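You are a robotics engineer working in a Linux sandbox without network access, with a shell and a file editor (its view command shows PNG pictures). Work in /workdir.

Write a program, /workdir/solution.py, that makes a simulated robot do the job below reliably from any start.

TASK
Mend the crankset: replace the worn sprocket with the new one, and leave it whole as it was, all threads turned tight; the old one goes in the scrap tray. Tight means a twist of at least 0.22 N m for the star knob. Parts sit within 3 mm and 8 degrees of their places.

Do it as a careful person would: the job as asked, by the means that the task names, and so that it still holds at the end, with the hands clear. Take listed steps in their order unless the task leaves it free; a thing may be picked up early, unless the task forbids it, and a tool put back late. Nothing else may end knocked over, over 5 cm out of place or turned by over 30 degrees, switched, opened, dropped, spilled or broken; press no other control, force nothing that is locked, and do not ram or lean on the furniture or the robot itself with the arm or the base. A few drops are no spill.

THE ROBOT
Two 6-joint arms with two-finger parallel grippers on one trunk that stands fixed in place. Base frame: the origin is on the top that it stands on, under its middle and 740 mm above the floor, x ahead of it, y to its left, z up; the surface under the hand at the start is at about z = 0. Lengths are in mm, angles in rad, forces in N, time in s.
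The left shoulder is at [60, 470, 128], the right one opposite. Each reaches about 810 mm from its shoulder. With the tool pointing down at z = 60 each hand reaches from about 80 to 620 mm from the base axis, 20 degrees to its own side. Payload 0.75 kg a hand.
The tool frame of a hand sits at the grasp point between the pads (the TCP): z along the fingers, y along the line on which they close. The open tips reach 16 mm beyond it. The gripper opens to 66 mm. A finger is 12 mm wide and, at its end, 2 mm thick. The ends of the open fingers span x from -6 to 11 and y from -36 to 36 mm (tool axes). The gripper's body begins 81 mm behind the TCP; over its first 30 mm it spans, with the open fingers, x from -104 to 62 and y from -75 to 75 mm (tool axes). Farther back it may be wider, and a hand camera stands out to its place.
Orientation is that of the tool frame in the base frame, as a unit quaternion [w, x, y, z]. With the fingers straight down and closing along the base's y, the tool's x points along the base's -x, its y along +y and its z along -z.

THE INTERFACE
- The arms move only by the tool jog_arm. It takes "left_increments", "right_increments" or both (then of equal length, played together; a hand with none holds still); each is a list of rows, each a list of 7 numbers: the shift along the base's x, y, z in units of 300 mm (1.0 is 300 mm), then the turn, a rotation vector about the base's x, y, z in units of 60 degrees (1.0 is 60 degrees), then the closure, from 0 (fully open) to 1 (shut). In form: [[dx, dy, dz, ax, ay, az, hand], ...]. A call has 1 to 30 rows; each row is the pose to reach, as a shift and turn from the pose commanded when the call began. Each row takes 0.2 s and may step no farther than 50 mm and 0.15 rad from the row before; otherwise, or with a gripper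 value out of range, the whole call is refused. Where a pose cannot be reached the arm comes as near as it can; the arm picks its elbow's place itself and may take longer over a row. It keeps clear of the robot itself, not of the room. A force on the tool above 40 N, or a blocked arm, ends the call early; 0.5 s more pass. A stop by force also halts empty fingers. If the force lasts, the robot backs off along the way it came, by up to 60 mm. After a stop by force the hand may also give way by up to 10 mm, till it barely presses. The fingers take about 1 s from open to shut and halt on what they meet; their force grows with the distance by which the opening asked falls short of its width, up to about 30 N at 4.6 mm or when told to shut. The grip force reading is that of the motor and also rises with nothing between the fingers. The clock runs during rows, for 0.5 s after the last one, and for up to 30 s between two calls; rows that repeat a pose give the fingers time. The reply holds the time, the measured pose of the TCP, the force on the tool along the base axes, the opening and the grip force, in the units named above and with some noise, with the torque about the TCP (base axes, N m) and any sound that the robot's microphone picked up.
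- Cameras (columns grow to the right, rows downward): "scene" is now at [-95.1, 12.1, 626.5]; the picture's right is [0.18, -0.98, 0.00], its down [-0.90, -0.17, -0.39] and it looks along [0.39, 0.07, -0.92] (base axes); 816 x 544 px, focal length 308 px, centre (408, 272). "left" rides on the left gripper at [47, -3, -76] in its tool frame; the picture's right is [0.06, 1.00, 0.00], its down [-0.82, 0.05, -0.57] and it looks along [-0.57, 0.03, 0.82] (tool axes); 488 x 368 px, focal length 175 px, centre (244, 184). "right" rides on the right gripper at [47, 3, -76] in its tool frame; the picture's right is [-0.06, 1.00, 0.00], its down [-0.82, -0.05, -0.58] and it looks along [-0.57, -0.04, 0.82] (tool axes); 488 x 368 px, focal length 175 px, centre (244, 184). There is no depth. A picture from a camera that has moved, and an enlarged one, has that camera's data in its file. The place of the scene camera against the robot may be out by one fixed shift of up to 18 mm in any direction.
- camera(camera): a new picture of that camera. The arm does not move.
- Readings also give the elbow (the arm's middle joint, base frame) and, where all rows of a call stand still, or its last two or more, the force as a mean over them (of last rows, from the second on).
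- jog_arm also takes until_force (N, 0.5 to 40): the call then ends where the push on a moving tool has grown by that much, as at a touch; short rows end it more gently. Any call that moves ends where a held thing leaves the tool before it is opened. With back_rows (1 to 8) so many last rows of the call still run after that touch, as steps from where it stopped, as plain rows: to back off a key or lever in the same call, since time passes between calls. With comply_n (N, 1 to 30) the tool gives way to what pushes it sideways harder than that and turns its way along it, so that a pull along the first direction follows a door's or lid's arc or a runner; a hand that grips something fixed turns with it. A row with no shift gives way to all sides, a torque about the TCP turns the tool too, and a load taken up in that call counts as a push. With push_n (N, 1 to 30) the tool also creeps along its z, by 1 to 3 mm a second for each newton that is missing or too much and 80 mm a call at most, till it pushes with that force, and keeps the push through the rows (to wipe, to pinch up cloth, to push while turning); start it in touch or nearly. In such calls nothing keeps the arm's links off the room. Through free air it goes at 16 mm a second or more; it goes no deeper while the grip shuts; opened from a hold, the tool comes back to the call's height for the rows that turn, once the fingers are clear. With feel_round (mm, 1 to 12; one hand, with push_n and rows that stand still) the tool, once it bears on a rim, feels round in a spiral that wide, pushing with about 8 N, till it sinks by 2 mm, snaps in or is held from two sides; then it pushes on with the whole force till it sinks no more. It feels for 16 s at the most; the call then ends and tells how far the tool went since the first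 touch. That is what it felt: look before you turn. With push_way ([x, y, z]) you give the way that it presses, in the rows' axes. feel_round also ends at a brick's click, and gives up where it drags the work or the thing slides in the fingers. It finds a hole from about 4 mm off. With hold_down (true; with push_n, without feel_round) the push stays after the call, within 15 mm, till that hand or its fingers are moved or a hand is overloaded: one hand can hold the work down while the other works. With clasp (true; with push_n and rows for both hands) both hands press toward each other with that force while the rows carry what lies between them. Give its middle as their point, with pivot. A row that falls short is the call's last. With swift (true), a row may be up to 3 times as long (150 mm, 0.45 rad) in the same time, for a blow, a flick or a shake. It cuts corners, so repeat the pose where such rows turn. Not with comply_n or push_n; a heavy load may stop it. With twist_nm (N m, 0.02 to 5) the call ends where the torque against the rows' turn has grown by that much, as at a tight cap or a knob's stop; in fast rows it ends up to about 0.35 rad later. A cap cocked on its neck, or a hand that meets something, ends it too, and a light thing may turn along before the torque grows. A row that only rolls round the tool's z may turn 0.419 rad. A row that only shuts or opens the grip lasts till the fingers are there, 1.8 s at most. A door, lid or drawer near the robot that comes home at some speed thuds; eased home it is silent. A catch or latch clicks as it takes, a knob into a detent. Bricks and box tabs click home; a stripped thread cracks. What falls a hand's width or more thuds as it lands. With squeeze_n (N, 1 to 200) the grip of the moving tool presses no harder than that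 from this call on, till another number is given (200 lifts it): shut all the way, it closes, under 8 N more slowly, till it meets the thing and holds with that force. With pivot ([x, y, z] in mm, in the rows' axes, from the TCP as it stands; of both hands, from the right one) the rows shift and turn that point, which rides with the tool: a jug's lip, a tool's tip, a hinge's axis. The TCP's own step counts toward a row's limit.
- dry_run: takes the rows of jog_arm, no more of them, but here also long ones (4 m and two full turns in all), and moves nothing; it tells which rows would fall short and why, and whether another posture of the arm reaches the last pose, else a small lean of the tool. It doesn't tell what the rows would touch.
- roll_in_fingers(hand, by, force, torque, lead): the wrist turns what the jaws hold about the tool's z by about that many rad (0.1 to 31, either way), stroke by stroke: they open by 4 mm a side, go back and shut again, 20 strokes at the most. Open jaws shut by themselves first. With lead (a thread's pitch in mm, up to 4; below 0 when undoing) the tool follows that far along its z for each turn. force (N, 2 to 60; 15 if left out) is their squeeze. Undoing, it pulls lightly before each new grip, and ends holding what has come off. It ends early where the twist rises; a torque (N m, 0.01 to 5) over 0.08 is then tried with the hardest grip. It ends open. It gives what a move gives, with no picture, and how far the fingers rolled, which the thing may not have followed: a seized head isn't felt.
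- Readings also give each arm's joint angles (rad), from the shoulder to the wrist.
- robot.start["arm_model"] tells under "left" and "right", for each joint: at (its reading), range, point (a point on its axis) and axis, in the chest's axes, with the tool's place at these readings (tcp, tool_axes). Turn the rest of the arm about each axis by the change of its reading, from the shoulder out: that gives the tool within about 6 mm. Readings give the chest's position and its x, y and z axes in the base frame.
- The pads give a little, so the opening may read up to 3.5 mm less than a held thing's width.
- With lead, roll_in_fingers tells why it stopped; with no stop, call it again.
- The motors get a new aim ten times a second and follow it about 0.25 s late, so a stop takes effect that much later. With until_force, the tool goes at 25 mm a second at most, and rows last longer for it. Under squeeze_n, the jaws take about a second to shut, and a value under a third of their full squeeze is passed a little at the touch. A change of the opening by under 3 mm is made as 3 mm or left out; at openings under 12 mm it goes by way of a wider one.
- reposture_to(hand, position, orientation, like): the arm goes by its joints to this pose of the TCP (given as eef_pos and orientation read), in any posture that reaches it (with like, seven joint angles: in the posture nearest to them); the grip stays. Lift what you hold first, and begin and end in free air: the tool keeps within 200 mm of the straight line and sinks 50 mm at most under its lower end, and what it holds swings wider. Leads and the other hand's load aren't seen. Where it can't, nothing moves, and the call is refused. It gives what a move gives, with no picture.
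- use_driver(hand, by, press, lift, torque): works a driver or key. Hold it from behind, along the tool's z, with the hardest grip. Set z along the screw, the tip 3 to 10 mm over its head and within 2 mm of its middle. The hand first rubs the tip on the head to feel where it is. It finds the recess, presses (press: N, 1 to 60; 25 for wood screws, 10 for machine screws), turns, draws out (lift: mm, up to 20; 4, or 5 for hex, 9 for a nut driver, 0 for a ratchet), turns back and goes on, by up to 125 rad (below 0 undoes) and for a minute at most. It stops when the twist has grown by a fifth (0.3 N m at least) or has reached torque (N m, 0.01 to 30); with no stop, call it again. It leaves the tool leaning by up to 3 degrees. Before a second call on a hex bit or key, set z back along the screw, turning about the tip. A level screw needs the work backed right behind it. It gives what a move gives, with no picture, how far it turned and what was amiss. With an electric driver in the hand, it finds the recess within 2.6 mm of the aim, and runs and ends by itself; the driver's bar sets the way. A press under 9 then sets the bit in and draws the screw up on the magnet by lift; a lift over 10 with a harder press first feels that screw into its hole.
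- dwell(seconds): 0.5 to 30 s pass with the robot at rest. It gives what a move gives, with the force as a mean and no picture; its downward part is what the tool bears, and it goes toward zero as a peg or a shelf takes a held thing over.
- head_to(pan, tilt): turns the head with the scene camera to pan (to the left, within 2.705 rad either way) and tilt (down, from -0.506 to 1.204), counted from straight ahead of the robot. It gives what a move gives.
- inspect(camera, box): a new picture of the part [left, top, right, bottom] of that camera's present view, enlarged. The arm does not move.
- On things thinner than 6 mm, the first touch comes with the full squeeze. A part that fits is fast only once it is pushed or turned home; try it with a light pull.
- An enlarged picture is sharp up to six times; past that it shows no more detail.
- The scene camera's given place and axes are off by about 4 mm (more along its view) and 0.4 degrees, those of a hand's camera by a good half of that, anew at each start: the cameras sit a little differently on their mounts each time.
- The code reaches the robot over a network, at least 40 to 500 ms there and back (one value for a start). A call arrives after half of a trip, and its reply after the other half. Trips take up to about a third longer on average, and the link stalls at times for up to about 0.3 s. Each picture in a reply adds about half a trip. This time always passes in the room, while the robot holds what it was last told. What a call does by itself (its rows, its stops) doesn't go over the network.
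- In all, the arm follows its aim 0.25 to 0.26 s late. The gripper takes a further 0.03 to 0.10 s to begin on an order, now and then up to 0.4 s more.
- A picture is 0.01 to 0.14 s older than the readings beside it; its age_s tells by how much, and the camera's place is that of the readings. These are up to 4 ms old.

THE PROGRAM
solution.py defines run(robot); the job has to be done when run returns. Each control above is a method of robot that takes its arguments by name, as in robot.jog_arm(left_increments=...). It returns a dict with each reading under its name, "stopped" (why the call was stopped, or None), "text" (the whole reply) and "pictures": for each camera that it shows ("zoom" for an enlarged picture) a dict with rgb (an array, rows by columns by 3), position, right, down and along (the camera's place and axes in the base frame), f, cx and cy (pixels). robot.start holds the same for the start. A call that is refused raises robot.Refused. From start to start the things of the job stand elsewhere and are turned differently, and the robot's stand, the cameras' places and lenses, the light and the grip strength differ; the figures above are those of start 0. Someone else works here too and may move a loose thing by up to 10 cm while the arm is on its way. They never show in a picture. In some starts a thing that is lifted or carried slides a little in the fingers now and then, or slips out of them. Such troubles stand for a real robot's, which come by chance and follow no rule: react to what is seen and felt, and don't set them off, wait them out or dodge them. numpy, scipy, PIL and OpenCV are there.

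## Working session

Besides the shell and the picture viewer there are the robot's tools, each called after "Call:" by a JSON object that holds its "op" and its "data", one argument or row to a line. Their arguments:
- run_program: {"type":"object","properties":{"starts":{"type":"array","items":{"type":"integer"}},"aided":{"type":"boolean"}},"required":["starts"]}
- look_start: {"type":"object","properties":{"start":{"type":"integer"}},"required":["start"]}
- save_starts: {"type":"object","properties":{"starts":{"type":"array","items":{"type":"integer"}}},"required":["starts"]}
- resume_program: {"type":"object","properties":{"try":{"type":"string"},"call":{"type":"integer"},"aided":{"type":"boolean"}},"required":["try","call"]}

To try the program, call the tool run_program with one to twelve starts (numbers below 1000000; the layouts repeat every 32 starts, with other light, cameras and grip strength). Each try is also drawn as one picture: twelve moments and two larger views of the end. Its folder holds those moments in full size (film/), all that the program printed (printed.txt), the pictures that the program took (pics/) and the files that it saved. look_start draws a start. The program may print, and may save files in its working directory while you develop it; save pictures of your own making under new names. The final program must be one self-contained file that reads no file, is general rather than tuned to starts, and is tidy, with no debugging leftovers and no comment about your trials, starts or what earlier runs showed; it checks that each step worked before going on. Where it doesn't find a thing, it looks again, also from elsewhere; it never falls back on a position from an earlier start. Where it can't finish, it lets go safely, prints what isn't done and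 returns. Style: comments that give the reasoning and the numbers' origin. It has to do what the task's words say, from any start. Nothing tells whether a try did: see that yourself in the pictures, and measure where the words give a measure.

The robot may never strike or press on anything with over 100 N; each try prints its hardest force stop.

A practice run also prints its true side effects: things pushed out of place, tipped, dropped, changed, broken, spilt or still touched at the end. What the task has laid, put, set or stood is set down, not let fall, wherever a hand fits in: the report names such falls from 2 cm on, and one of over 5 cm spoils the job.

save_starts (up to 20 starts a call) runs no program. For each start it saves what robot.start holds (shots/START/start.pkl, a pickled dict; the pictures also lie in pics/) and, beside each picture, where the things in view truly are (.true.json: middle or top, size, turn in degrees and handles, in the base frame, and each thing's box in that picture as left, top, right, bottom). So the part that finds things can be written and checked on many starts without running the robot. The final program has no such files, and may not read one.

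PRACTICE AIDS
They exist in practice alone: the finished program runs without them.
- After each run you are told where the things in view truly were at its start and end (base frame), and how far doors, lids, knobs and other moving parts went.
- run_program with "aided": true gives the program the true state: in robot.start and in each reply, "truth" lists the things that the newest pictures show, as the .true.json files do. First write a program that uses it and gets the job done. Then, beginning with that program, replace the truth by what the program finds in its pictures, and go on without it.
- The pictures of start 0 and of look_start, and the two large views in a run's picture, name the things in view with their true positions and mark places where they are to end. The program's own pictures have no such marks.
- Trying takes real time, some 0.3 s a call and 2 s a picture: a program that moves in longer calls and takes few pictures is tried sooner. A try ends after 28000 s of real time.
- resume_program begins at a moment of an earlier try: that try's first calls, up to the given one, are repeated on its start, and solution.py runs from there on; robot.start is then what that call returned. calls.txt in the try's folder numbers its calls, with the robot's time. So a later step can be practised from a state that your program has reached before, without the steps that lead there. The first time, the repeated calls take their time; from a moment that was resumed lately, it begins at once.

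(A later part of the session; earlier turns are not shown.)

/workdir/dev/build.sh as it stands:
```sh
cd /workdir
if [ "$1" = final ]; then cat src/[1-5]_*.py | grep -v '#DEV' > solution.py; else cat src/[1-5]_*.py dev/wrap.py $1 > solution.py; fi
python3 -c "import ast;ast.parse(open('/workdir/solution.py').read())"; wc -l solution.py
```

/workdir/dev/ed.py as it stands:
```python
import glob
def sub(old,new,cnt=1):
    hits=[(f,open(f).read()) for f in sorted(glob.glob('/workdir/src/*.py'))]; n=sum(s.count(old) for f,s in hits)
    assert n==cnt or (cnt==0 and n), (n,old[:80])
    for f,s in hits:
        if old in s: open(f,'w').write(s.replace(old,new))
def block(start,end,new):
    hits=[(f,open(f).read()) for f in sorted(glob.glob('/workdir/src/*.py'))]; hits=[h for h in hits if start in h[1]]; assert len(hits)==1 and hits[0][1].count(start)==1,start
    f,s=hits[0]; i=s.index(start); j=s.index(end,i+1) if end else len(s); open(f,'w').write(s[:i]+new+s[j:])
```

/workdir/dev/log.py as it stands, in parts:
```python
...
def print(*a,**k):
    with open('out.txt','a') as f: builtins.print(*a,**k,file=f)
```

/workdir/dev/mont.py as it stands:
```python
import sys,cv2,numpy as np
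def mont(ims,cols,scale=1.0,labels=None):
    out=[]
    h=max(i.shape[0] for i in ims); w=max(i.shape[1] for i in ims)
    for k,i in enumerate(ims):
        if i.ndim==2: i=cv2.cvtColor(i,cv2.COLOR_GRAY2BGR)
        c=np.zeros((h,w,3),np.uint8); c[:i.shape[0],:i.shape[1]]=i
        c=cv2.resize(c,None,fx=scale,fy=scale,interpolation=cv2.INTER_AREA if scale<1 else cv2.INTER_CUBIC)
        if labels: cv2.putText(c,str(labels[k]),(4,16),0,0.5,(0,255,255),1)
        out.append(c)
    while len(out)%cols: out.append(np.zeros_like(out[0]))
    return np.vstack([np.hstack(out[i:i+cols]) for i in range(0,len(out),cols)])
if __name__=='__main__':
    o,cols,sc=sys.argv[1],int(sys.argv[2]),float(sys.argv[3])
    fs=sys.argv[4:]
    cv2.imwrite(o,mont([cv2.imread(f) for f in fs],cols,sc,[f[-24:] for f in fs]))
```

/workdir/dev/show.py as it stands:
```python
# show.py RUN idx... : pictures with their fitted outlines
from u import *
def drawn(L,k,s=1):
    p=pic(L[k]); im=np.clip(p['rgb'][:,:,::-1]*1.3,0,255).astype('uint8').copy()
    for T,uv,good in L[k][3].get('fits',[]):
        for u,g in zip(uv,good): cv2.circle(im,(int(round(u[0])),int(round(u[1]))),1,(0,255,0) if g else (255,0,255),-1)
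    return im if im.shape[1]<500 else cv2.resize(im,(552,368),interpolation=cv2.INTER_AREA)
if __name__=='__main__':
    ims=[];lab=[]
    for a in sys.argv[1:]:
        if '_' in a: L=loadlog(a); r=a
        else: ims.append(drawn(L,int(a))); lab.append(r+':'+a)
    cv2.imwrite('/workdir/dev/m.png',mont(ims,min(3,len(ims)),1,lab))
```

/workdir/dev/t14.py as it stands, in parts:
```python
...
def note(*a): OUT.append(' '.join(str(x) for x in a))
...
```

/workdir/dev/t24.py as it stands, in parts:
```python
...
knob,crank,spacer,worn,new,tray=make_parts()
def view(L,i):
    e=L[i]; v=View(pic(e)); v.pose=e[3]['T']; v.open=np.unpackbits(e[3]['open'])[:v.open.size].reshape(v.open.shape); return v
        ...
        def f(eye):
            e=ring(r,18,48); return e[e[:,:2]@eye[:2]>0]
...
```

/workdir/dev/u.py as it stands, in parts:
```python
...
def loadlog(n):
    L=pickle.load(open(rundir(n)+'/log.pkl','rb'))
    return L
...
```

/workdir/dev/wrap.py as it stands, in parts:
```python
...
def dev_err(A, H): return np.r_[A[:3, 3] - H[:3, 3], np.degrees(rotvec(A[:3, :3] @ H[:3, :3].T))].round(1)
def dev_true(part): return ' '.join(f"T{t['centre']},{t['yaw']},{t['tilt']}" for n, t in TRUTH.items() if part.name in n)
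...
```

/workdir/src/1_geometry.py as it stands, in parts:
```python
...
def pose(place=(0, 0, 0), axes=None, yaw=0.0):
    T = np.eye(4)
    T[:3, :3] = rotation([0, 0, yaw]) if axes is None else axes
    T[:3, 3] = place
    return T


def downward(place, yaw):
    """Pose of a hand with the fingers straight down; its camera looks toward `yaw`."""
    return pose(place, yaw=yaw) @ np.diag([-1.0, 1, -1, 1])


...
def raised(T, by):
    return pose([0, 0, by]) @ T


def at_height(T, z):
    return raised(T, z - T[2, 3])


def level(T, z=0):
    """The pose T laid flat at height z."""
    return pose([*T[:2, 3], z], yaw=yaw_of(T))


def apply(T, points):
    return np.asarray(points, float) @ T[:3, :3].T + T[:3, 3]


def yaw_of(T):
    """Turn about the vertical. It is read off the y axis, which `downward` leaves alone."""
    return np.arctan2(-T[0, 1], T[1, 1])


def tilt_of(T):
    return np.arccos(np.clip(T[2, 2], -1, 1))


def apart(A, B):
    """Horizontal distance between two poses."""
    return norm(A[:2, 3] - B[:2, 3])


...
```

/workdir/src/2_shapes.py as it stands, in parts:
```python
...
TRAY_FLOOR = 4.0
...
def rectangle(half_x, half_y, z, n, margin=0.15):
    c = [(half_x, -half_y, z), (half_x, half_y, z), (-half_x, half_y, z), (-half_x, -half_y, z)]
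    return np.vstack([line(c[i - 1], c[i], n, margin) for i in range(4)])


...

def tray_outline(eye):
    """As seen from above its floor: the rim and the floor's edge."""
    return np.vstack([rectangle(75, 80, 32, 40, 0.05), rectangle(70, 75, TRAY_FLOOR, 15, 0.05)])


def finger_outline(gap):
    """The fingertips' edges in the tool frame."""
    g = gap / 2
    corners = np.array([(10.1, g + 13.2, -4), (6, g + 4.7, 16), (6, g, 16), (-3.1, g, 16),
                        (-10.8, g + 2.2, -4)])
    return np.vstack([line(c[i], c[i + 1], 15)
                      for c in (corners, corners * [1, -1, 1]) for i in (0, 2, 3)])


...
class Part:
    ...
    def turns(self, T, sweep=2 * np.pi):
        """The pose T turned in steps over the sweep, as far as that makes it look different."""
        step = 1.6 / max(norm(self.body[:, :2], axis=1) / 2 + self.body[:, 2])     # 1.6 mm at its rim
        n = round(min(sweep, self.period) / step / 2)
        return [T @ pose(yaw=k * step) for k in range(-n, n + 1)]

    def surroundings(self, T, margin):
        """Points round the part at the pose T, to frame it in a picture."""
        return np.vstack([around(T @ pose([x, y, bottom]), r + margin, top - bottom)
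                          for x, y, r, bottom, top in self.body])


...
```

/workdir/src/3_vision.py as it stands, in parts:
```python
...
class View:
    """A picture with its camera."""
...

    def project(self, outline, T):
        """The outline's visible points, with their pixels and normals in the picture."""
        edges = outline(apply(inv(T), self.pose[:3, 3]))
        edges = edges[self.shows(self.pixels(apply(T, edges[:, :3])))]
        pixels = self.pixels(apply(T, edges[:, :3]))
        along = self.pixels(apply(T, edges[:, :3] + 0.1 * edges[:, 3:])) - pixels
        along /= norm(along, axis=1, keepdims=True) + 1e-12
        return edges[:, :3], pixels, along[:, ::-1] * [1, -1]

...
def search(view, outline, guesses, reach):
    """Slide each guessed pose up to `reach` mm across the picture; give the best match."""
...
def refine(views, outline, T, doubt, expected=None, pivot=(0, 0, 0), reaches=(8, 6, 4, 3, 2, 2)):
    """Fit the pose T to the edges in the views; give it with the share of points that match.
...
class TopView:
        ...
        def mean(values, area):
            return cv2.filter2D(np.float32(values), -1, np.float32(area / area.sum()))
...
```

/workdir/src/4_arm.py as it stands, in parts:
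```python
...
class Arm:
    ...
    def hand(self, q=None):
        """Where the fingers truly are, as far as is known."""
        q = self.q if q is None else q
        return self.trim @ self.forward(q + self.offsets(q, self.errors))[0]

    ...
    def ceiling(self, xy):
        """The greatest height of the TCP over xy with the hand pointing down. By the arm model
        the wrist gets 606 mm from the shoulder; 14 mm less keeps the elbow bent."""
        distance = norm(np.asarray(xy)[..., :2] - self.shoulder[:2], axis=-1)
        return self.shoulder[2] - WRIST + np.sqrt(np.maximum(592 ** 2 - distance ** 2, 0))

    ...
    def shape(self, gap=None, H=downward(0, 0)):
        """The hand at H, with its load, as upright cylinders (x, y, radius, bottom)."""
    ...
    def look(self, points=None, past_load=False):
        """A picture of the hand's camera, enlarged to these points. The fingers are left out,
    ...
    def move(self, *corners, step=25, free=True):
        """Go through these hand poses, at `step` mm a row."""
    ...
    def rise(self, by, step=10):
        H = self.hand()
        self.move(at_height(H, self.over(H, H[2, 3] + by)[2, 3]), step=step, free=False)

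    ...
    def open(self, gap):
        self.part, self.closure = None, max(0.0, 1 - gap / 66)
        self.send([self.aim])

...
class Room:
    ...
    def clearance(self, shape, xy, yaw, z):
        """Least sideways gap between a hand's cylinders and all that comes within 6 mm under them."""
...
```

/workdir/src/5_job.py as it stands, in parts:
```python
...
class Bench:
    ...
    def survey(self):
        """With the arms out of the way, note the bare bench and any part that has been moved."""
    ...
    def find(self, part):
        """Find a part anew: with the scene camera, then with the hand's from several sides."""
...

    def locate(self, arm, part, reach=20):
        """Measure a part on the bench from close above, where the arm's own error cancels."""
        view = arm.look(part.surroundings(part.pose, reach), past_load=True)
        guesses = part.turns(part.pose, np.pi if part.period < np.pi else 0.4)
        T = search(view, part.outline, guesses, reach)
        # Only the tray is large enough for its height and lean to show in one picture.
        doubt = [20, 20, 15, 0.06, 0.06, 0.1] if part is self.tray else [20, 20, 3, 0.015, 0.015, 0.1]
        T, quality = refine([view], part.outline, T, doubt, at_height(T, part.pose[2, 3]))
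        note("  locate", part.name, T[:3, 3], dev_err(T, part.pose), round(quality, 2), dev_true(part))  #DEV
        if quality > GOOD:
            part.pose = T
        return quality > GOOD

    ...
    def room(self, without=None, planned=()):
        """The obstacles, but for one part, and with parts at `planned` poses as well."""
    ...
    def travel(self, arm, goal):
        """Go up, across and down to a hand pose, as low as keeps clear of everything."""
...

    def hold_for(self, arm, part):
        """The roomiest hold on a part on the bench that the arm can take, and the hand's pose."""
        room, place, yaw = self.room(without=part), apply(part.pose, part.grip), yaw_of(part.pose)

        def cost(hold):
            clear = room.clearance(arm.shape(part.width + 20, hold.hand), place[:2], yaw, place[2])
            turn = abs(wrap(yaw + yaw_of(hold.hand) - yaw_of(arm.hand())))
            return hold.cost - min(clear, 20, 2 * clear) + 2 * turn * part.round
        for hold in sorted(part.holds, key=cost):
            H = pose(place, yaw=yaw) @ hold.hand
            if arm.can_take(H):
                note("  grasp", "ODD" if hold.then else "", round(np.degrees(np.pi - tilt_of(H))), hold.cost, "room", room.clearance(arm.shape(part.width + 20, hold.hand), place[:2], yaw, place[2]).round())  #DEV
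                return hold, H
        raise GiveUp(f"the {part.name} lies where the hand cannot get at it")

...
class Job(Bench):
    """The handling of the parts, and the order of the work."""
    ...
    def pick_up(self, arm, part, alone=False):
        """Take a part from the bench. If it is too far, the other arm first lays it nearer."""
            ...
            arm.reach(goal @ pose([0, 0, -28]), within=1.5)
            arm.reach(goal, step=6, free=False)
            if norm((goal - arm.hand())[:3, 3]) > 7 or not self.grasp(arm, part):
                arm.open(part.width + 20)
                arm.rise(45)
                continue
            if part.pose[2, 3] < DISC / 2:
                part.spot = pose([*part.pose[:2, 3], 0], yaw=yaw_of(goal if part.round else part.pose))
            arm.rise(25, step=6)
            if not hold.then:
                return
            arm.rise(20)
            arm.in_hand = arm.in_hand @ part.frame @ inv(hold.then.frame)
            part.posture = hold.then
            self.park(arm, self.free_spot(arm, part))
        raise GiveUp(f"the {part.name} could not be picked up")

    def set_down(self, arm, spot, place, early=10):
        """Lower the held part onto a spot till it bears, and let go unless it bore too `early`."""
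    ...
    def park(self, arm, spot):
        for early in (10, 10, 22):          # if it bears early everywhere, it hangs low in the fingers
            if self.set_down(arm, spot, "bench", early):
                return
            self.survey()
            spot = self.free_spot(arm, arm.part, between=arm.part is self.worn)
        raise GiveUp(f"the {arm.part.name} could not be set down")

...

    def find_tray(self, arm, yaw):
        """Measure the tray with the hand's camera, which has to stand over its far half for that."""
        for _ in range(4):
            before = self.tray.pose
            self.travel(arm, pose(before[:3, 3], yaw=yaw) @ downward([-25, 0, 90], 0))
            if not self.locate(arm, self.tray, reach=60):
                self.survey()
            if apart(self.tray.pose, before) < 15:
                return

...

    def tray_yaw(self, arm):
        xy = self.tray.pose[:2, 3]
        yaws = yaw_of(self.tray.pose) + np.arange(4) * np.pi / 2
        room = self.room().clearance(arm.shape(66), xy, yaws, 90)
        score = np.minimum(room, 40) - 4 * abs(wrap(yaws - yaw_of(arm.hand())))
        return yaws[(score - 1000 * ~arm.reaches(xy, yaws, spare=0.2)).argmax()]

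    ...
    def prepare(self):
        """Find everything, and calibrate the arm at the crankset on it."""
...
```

View /workdir/dev/m.png

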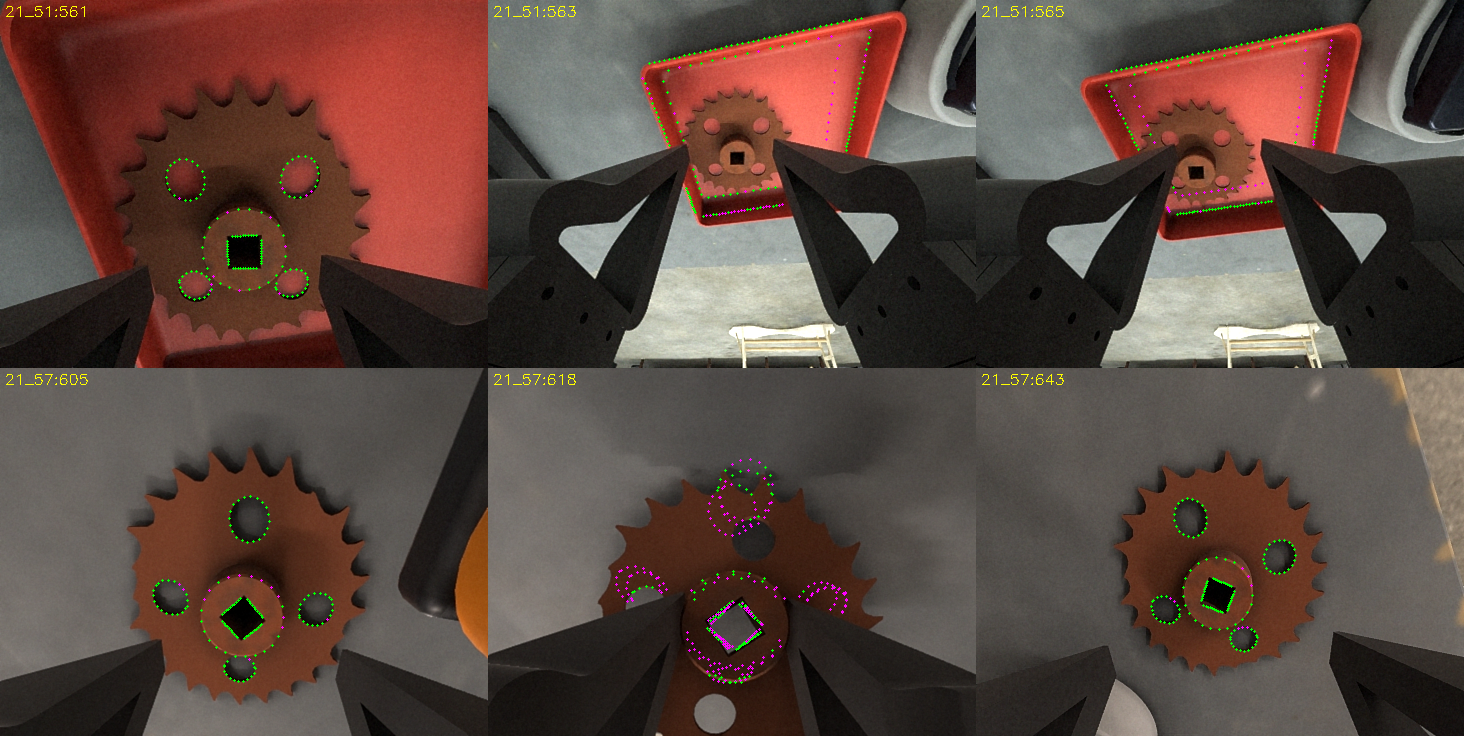

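```bash
cd /workdir/dev && python3 - <<'E'
from u import *
L=loadlog('21_51')
for i in range(546,564):
    r=L[i][2]; print(i,L[i][0],np.round(r.get('right_eef_pos',[])),[t['centre'] for t in r.get('truth') or [] if 'tray' in t['name'] and 'centre' in t] if r['pictures'] else '',end=' | ')
E
cat > e44.py <<'E'
from ed import *
block('''    def find_tray(self, arm, yaw):''','''    def tray_yaw''','''    def check_tray(self, arm, yaw, place=(-25, 0, 90)):
        """Measure the tray from a place over it; tell whether it stood where it was thought to."""
        before = self.tray.pose = level(self.tray.pose)
        self.travel(arm, pose(before[:3, 3], yaw=yaw) @ downward(place, 0))
        if not self.locate(arm, self.tray, reach=60):
            self.survey()
        return apart(self.tray.pose, before) < 15

    def scrap(self, part):
        self.survey()
        arm = max(self.arms, key=lambda arm: arm.ceiling(self.tray.pose[:2, 3]))
        self.pick_up(arm, part)
        yaw = self.tray_yaw(arm)
        for _ in range(4):                  # the last look is with the sprocket 12 mm over the rim
            if self.check_tray(arm, yaw) and self.check_tray(arm, yaw, (-8, 0, 66)):
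                break
        if not self.set_down(arm, pose(apply(self.tray.pose, (0, 0, TRAY_FLOOR)), yaw=yaw), "tray"):
            self.park(arm, part.spot)
            return False
        self.check_tray(arm, yaw)
        if apart(part.pose, self.tray.pose) > 45:       # in a corner it is 30 mm off the middle
            self.find(part)
        return part.place == "tray"

''')
sub('''    def hold_for(self, arm, part):''','''    def step_aside(self, arm):
        """A part may have lain partly under the crank: draw it clear before it is lifted higher."""
        H, shifts = arm.hand(), np.mgrid[-42:43:6, -42:43:6].reshape(2, -1).T
        clear = self.room().clearance(arm.shape(H=H), shifts, 0, 0)
        shift = shifts[(np.minimum(clear, 6) - 0.1 * norm(shifts, axis=1)).argmax()]
        if shift.any():
            note("ASIDE", shift, clear[len(clear) // 2].round())  #DEV
            arm.move(pose([*shift, 0]) @ H, step=8)

    def hold_for(self, arm, part):''')
sub('''            arm.rise(25, step=6)
''','''            arm.rise(25, step=6)
            self.step_aside(arm)
''')
E
python3 e44.py && cat > x_tray.py <<'E'

def work(self):
    """Only the tray part, with the new sprocket standing in."""
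    self.prepare()
    self.scrap(self.new)
Job.work = work
E
bash build.sh dev/x_tray.py
```

```text
546 jog_arm [91. 80. 15.]  | 547 jog_arm [91. 75. 31.]  | 548 jog_arm [ 149. -211.  269.]  | 549 jog_arm [  51. -162.   86.]  | 550 camera [] [[70.0, -160.0, 16.0]] | 551 jog_arm [  74. -156.   44.]  | 552 inspect [] [[70.0, -160.0, 16.0]] | 553 jog_arm [  72. -154.   27.]  | 554 jog_arm [  72. -155.   26.]  | 555 jog_arm [  72. -155.   26.]  | 556 jog_arm [  72. -154.   22.]  | 557 jog_arm [  72. -153.   22.]  | 558 jog_arm [  72. -154.   22.]  | 559 jog_arm [  72. -154.   21.]  | 560 jog_arm [  72. -157.   70.]  | 561 inspect [] [[66.0, -135.0, 16.0]] | 562 jog_arm [  49. -156.   81.]  | 563 camera [] [[66.0, -135.0, 16.0]] | 1862 solution.py
```

Call:
{"op": "run_program", "data": {
  "starts": [51,53,48,39,58,59],
  "aided": true
}}

```text
start 51: the program ran to its end; ended at 172 s after 75 calls; force stops 0; side effects: none; picture: runs/022_start51/film.png
truly, at the start (base frame, mm): new sprocket middle [189.0, 8.0, 11.0], turned -146.0 degrees; shaft spacer middle [50.0, 240.0, 80.0], turned 90.0 degrees; crank arm middle [98.0, 240.0, 122.0], turned 0.0 degrees; star knob middle [50.0, 240.0, 119.0], turned 90.0 degrees; worn sprocket middle [50.0, 240.0, 61.0], turned 90.0 degrees; scrap tray top [70.0, -160.0, 4.0], turned 90.0 degrees
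truly, at the end (base frame, mm): new sprocket middle [72.0, -171.0, 15.0], turned 175.0 degrees; shaft spacer middle [50.0, 240.0, 80.0], turned 90.0 degrees; crank arm middle [98.0, 240.0, 122.0], turned 0.0 degrees; star knob middle [50.0, 240.0, 119.0], turned 90.0 degrees; worn sprocket middle [50.0, 240.0, 61.0], turned 90.0 degrees; scrap tray top [70.0, -161.0, 4.0], turned 90.0 degrees
The new sprocket is on, the star knob is tight and the worn one is in the tray.
calls 76 time 171.9 cpu 10

start 53: the program ran to its end; ended at 221 s after 102 calls; force stops 0; side effects: none; picture: runs/022_start53/film.png
truly, at the start (base frame, mm): new sprocket middle [14.0, -177.0, 11.0], turned -138.0 degrees; shaft spacer middle [150.0, -140.0, 80.0], turned -90.0 degrees; crank arm middle [102.0, -140.0, 122.0], turned -180.0 degrees; star knob middle [150.0, -140.0, 119.0], turned -90.0 degrees; worn sprocket middle [150.0, -140.0, 61.0], turned -90.0 degrees; scrap tray top [130.0, 260.0, 4.0], turned -90.0 degrees; sealed grease tub middle [520.0, -420.0, 30.0], turned -103.0 degrees; leaflet middle [339.0, -8.0, 133.0], turned -88.0 degrees; scrap tray middle [130.0, 260.0, 16.0], turned -90.0 degrees
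truly, at the end (base frame, mm): new sprocket middle [129.0, 261.0, 15.0], turned -88.0 degrees; shaft spacer middle [150.0, -140.0, 80.0], turned -90.0 degrees; crank arm middle [102.0, -140.0, 122.0], turned -180.0 degrees; star knob middle [150.0, -140.0, 119.0], turned -89.0 degrees; worn sprocket middle [150.0, -140.0, 61.0], turned -90.0 degrees; scrap tray top [130.0, 260.0, 4.0], turned -90.0 degrees; sealed grease tub middle [520.0, -420.0, 30.0], turned -103.0 degrees; scrap tray middle [130.0, 260.0, 16.0], turned -90.0 degrees
The new sprocket is on, the star knob is tight and the worn one is in the tray.
calls 103 time 220.6 cpu 12

start 48: the program ran to its end; ended at 180 s after 104 calls; force stops 0; side effects: none; picture: runs/022_start48/film.png
truly, at the start (base frame, mm): new sprocket middle [207.0, 100.0, 11.0], turned -23.0 degrees; shaft spacer middle [100.0, 190.0, 80.0], turned 90.0 degrees; crank arm middle [148.0, 190.0, 122.0], turned 0.0 degrees; star knob middle [100.0, 190.0, 119.0], turned 90.0 degrees; worn sprocket middle [100.0, 190.0, 61.0], turned 90.0 degrees; scrap tray top [120.0, -210.0, 4.0], turned 90.0 degrees; scrap tray middle [120.0, -210.0, 16.0], turned 90.0 degrees
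truly, at the end (base frame, mm): new sprocket middle [120.0, -212.0, 15.0], turned -1.0 degrees; shaft spacer middle [100.0, 190.0, 80.0], turned 90.0 degrees; crank arm middle [148.0, 190.0, 122.0], turned 0.0 degrees; star knob middle [100.0, 190.0, 119.0], turned 90.0 degrees; worn sprocket middle [100.0, 190.0, 61.0], turned 90.0 degrees; scrap tray top [120.0, -210.0, 4.0], turned 90.0 degrees; scrap tray middle [120.0, -210.0, 16.0], turned 90.0 degrees
The new sprocket is on, the star knob is tight and the worn one is in the tray.
calls 105 time 179.6 cpu 13

start 39: the program ran to its end; ended at 150 s after 74 calls; force stops 0; side effects: none; picture: runs/022_start39/film.png
truly, at the start (base frame, mm): new sprocket middle [230.0, 0.0, 11.0], turned -85.0 degrees; shaft spacer middle [100.0, 140.0, 80.0], turned 90.0 degrees; crank arm middle [148.0, 140.0, 122.0], turned 0.0 degrees; star knob middle [100.0, 140.0, 119.0], turned 90.0 degrees; worn sprocket middle [100.0, 140.0, 61.0], turned 90.0 degrees; scrap tray top [120.0, -260.0, 4.0], turned 90.0 degrees; scrap tray middle [120.0, -260.0, 16.0], turned 90.0 degrees
truly, at the end (base frame, mm): new sprocket middle [119.0, -259.0, 15.0], turned -91.0 degrees; shaft spacer middle [100.0, 140.0, 80.0], turned 90.0 degrees; crank arm middle [148.0, 140.0, 122.0], turned 0.0 degrees; star knob middle [100.0, 140.0, 119.0], turned 90.0 degrees; worn sprocket middle [100.0, 140.0, 61.0], turned 90.0 degrees; scrap tray top [120.0, -260.0, 4.0], turned 90.0 degrees; scrap tray middle [120.0, -260.0, 16.0], turned 90.0 degrees
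The new sprocket is on, the star knob is tight and the worn one is in the tray.
calls 75 time 150.2 cpu 9

start 58: the program ran to its end; ended at 145 s after 74 calls; force stops 0; side effects: none; picture: runs/022_start58/film.png
truly, at the start (base frame, mm): new sprocket middle [141.0, 72.0, 11.0], turned 4.0 degrees; shaft spacer middle [50.0, 240.0, 80.0], turned 90.0 degrees; crank arm middle [98.0, 240.0, 122.0], turned 0.0 degrees; star knob middle [50.0, 240.0, 119.0], turned 90.0 degrees; worn sprocket middle [50.0, 240.0, 61.0], turned 90.0 degrees; scrap tray top [70.0, -160.0, 4.0], turned 90.0 degrees
truly, at the end (base frame, mm): new sprocket middle [71.0, -157.0, 15.0], turned 0.0 degrees; shaft spacer middle [50.0, 240.0, 80.0], turned 90.0 degrees; crank arm middle [98.0, 240.0, 122.0], turned 0.0 degrees; star knob middle [50.0, 240.0, 119.0], turned 90.0 degrees; worn sprocket middle [50.0, 240.0, 61.0], turned 90.0 degrees; scrap tray top [70.0, -160.0, 4.0], turned 90.0 degrees
The new sprocket is on, the star knob is tight and the worn one is in the tray.
calls 75 time 145.0 cpu 9

start 59: the program ran to its end; ended at 196 s after 106 calls; force stops 0; side effects: none; picture: runs/022_start59/film.png
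truly, at the start (base frame, mm): new sprocket middle [146.0, 124.0, 11.0], turned -66.0 degrees; shaft spacer middle [0.0, 140.0, 80.0], turned 90.0 degrees; crank arm middle [48.0, 140.0, 122.0], turned 0.0 degrees; star knob middle [0.0, 140.0, 119.0], turned 90.0 degrees; worn sprocket middle [0.0, 140.0, 61.0], turned 90.0 degrees; scrap tray top [20.0, -260.0, 4.0], turned 90.0 degrees
truly, at the end (base frame, mm): new sprocket middle [20.0, -260.0, 15.0], turned -91.0 degrees; shaft spacer middle [0.0, 140.0, 80.0], turned 90.0 degrees; crank arm middle [48.0, 140.0, 122.0], turned 0.0 degrees; star knob middle [0.0, 140.0, 119.0], turned 91.0 degrees; worn sprocket middle [0.0, 140.0, 61.0], turned 90.0 degrees; scrap tray top [20.0, -259.0, 4.0], turned 90.0 degrees
The new sprocket is on, the star knob is tight and the worn one is in the tray.
calls 107 time 196.0 cpu 10
```

```bash
cd /workdir/dev && for s in 51 53 48 39 58 59; do grep -h "locate scrap\|ASIDE" ../runs/022_start$s/out.txt | sed 's/  */ /g;s/locate scrap tray//' | cut -c1-130; echo; done; python3 - <<'E'
from u import *
L=loadlog('21_51')
for i in range(551,561):
    r=L[i][2]
    if 'right_wrist_force' in r: print(i,r['time_s'],r['right_wrist_force'],r['right_wrist_torque'],r['right_finger_gap'],np.round(r['left_eef_pos']),r['right_elbow'])
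E
```

```text
54  [ 61.4 -160.3 4.6] [-4.6 3.2 4.6 -0.7 0.4 1.7] 0.64 T[70.0, -160.0, 16.0],90.0,0
56  [ 64.2 -154.2 -6. ] [ 2.8 6.1 -6. -3.5 1.6 -3.8] 0.52 T[70.0, -160.0, 16.0],90.0,0
73  [ 60.4 -154.4 -3.9] [-4.1 9.1 -3.9 -0.3 1. 1.6] 0.81 T[70.0, -161.0, 16.0],90.0,0

38 ASIDE [-12 -12] -10.0
87  [133.5 259.1 -1.1] [ 1.5 -3.4 -1.1 1.9 -1.4 -1.7] 0.89 T[130.0, 260.0, 16.0],-90.0,0
89  [134.6 259.5 -1.3] [ 1.1 0.4 -1.3 0.1 -1.4 -0.3] 0.84 T[130.0, 260.0, 16.0],-90.0,0
101  [136.5 259.5 -0.8] [ 1.8 -0. -0.8 0.4 -0.4 0.1] 0.89 T[130.0, 260.0, 16.0],-90.0,0

42 ASIDE [ 0 -6] 5.0
86  [ 120.4 -211. -2.1] [-16.1 -1. -2.1 -0.8 0.2 0.4] 0.84 T[120.0, -210.0, 16.0],90.0,0
88  [ 120.9 -211.1 -1.8] [ 0.5 -0.1 -1.8 -0.3 -0.2 -0.1] 0.96 T[120.0, -210.0, 16.0],90.0,0
90  [ 121.5 -210.8 -1. ] [ 0.6 0.3 -1. -1.6 1. -1.5] 0.61 T[120.0, -210.0, 16.0],90.0,0
103  [ 121. -211. -1.8] [-0.4 -0.2 -1.8 -0.2 -0.2 1.5] 0.86 T[120.0, -210.0, 16.0],90.0,0

57  [ 117.6 -266.1 8.1] [-3.9 -2.1 8.1 3.9 0. 5.1] 0.51 T[120.0, -260.0, 16.0],90.0,0
61  [ 129.5 -260.9 -2.8] [ 8. 3.1 -2.8 -0.3 -0.4 0.6] 0.9 T[120.0, -260.0, 16.0],90.0,0
73  [ 129.7 -260.8 -3.3] [ 0.2 0.1 -3.3 -0.2 -0.3 -0. ] 0.87 T[120.0, -260.0, 16.0],90.0,0

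57  [ 69.1 -156.9 -4.2] [-11.9 6.6 -4.2 -0.6 -0. 0.2] 0.95 T[70.0, -160.0, 16.0],90.0,0
59  [ 71.4 -155.9 -5.5] [ 2.3 1. -5.5 0.3 -0.2 -0. ] 0.87 T[70.0, -160.0, 16.0],90.0,0
72  [ 69.2 -156.4 -4.2] [-2.2 -0.5 -4.2 0. -0.3 -0. ] 0.87 T[70.0, -160.0, 16.0],90.0,0

44 ASIDE [18 -6] -13.0
90  [ 27.7 -259.4 -0.9] [ 3.7 7.6 -0.9 -0.6 -0.8 -1. ] 0.9 T[20.0, -260.0, 16.0],90.0,0
92  [ 28. -259.4 -1.3] [ 0.3 0. -1.3 0.2 -0.3 1.1] 0.82 T[20.0, -260.0, 16.0],90.0,0
104  [ 28.2 -258.5 -1.5] [ 0.2 0.9 -1.5 0.3 -0.2 -0.1] 0.89 T[20.0, -259.0, 16.0],90.0,0

551 992.6 [-0.7, 2.3, 2.5] [-0.25, -0.06, 0.02] 31.2 [311. 459. 318.] [60.9, -397.1, 424.9]
553 995.0 [1.4, 1.8, 2.8] [-0.27, 0.03, -0.01] 31.2 [311. 459. 318.] [59.0, -383.0, 420.9]
554 996.4 [0.9, 2.3, 1.6] [-0.23, 0.03, -0.12] 31.2 [311. 459. 318.] [59.0, -383.0, 420.9]
555 997.8 [-0.9, -0.8, 0.6] [-0.02, 0.03, -0.02] 31.2 [311. 459. 318.] [59.0, -383.0, 420.9]
556 999.5 [-1.4, 2.1, 3.7] [-0.16, -0.19, -0.01] 31.2 [311. 459. 318.] [60.1, -380.1, 419.9]
557 1001.2 [-1.6, -2.2, 20.0] [-0.5, -0.04, -0.04] 31.2 [311. 459. 318.] [60.1, -380.1, 419.9]
558 1002.6 [0.4, 3.0, 1.1] [-0.22, 0.0, 0.0] 31.4 [311. 459. 318.] [60.1, -380.1, 419.9]
559 1004.0 [0.2, 2.6, 3.0] [-0.11, -0.01, 0.01] 48.2 [311. 459. 318.] [60.1, -380.1, 419.9]
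560 1006.3 [-0.2, -1.5, -6.0] [0.21, 0.01, 0.03] 48.2 [311. 459. 318.] [59.0, -412.9, 429.0]
```

```bash
cd /workdir/dev && cat > t32.py <<'E'
from t24 import *
import re
def nums(s): return [float(x) for x in re.findall(r'-?\d+\.?\d*',s)]
cases=[]
for d in sorted(glob.glob('/workdir/runs/01[6-9]_*')+glob.glob('/workdir/runs/02[12]_*')):
    L=None
    for l in open(d+'/out.txt'):
        if 'locate scrap' in l:
            L=L or pickle.load(open(d+'/log.pkl','rb')); i=int(l.split()[0]); e=nums(re.findall(r'\[([^\]]*)\]',l)[1])
            T=L[i][3]['fits'][0][0]; G=level(pose(T[:3,3]-e[:3],yaw=yaw_of(T)-np.radians(e[5])))
            cases.append((d[-10:]+':'+str(i),view(L,i),G))
pickle.dump([(n,v.__dict__,G) for n,v,G in cases],open('tray_cases.pkl','wb'))
doubt=[20,20,8,.05,.05,.1]; R=[]
for n,v,G in cases:
    S=search(v,tray.outline,tray.turns(G,.4),60)
    T,q=refine([v],tray.outline,S,[20,20,15,.06,.06,.1],at_height(S,0))
    T1,q1=refine([v],tray.outline,S,doubt,at_height(S,0),reaches=(12,10,8,6,4,3,2,2))
    fits=[refine([v],tray.outline,raised(S,0)@pose([x,y,0]),doubt,at_height(S,0)) for x,y in product((0,-12,12),repeat=2)]
    T2,q2=max(fits,key=lambda f:f[1])
    R.append((q,q1,q2,apart(T,T2),apart(T1,T2)))
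    if min(q,q1,q2)<.72: print(n,np.array(R[-1]),T2[2,3].round(),np.degrees(tilt_of(T2)).round(1))
print(len(R),np.mean(R,0))
E
python3 t32.py
```

```text
18_start38:625 [0.7  0.9  0.7  0.01 1.63] -2.0 1.8
18_start39:654 [0.52 0.55 0.56 8.65 8.06] 5.0 0.8
19_start43:659 [0.65 0.78 0.75 0.62 0.14] -1.0 0.6
19_start44:667 [0.78 0.8  0.65 1.78 1.8 ] -1.0 2.8
21_start46:593 [0.7  0.7  0.7  0.09 0.04] -3.0 1.6
21_start50:574 [0.73 0.94 0.72 0.07 0.87] -3.0 2.0
21_start53:551 [0.6  0.81 0.89 9.65 1.82] -2.0 1.0
21_start56:578 [0.54 0.62 0.56 9.07 8.11] -5.0 0.7
22_start39:57 [ 0.51  0.51  0.71 10.38  8.54] 4.0 5.1
22_start51:54 [0.56 0.86 0.71 1.2  3.8 ] -1.0 2.3
22_start51:56 [0.56 0.62 0.57 0.15 1.05] -6.0 3.4
78 [0.83 0.86 0.84 0.9  1.14]
```

```bash
cd /workdir/dev && python3 show.py 22_51 54 56 22_39 57 22_48 90 88 22_58 59
```

```text
(no output)
```

View /workdir/dev/m.png

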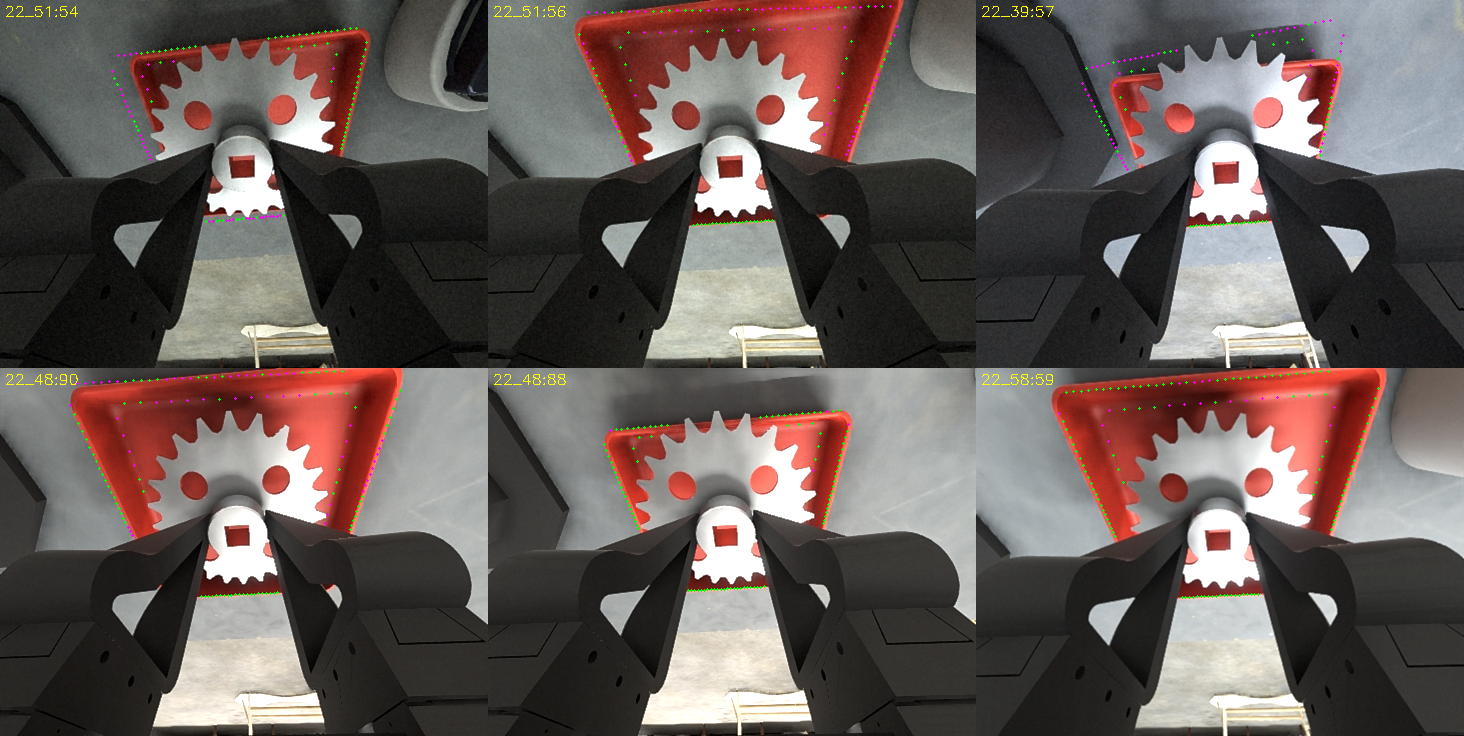

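```bash
cd /workdir/dev && cat > t33.py <<'E'
from t24 import *
cases=pickle.load(open('tray_cases.pkl','rb')); rng=np.random.default_rng(0)
rim=lambda eye: rectangle(75, 80, 32, 40, 0.05)
for doubt in ([20,20,8,.05,.05,.1],):
  R=[]
  for n,dd,G in cases:
    v=View.__new__(View); v.__dict__.update(dd)
    v.image=np.dstack([15*np.clip(v.image[...,0]/v.image[...,1],1.1,1.3)]*3)
    def fit(G):
        S=search(v,rim,tray.turns(G,.4),60)
        return refine([v],rim,S,doubt,at_height(S,0),reaches=(24,16,10,6,4,3,2,2))
    T,q=fit(G)
    T2,q2=fit(pose([*rng.uniform(-40,40,2),0])@G@pose(yaw=rng.uniform(-.2,.2)))
    R.append((q,q2,apart(T,T2),T[2,3],np.degrees(tilt_of(T))))
    if min(q,q2)<.75 or apart(T,T2)>2 or abs(T[2,3])>7: print(n,np.array(R[-1]))
  print(len(R),np.mean(R,0),np.std(R,0))
E
python3 t33.py
```

```text
21_start51:550 [ 0.94  0.53 32.71 -0.67  0.41]
22_start48:90 [ 0.97  0.56 11.17  0.66  0.11]
22_start51:56 [ 0.97  0.92 29.61 -2.8   0.27]
78 [ 0.93  0.92  0.96 -0.57  0.61] [0.02 0.06 5.06 1.66 0.34]
```

```bash
cd /workdir/dev && cat > e45.py <<'E'
from ed import *
block('''def tray_outline(eye):''','''def finger_outline''','''def tray_outline(eye):
    return rectangle(75, 80, 32, 40, 0.05)      # from above its floor, that is just the rim


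''')
sub('''    def project(self, outline, T):''','''    def keep_red(self):
        """Leave only the edges between red and grey, whose ratios of red to green are 1.7 and 1."""
        self.image = np.dstack([15 * np.clip(self.image[..., 0] / self.image[..., 1], 1.1, 1.3)] * 3)

    def project(self, outline, T):''')
block('''    def locate(self, arm, part, reach=20):''','''        note("  locate"''','''    def locate(self, arm, part):
        """Measure a part on the bench from close above, where the arm's own error cancels."""
        view = arm.look(part.surroundings(part.pose, 20))
        T = search(view, part.outline, part.turns(part.pose, np.pi if part.period < np.pi else 0.4), 20)
        T, quality = refine([view], part.outline, T, [20, 20, 3, 0.015, 0.015, 0.1],
                            at_height(T, part.pose[2, 3]))
''')
block('''    def check_tray(self''','''    def scrap(self''','''    def check_tray(self, arm, yaw, place=(-25, 0, 90)):
        """Measure the tray from a place over it; tell whether it stood where it was thought to."""
        tray, before = self.tray, level(self.tray.pose)
        self.travel(arm, pose(before[:3, 3], yaw=yaw) @ downward(place, 0))
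        view = arm.look(past_load=True)
        view.keep_red()
        T = search(view, tray.outline, tray.turns(before, 0.4), 60)
        T, quality = refine([view], tray.outline, T, [20, 20, 8, 0.05, 0.05, 0.1], level(T),
                            reaches=(24, 16, 10, 6, 4, 3, 2, 2))
        note("  locate", tray.name, T[:3, 3], dev_err(T, before), round(quality, 2), dev_true(tray))  #DEV
        if quality < 0.75:                  # two of its sides also match in a wrong place
            self.survey()
            return False
        tray.pose = T
        return apart(T, before) < 15

''')
E
python3 e45.py && bash build.sh
```

```text
1865 solution.py
```

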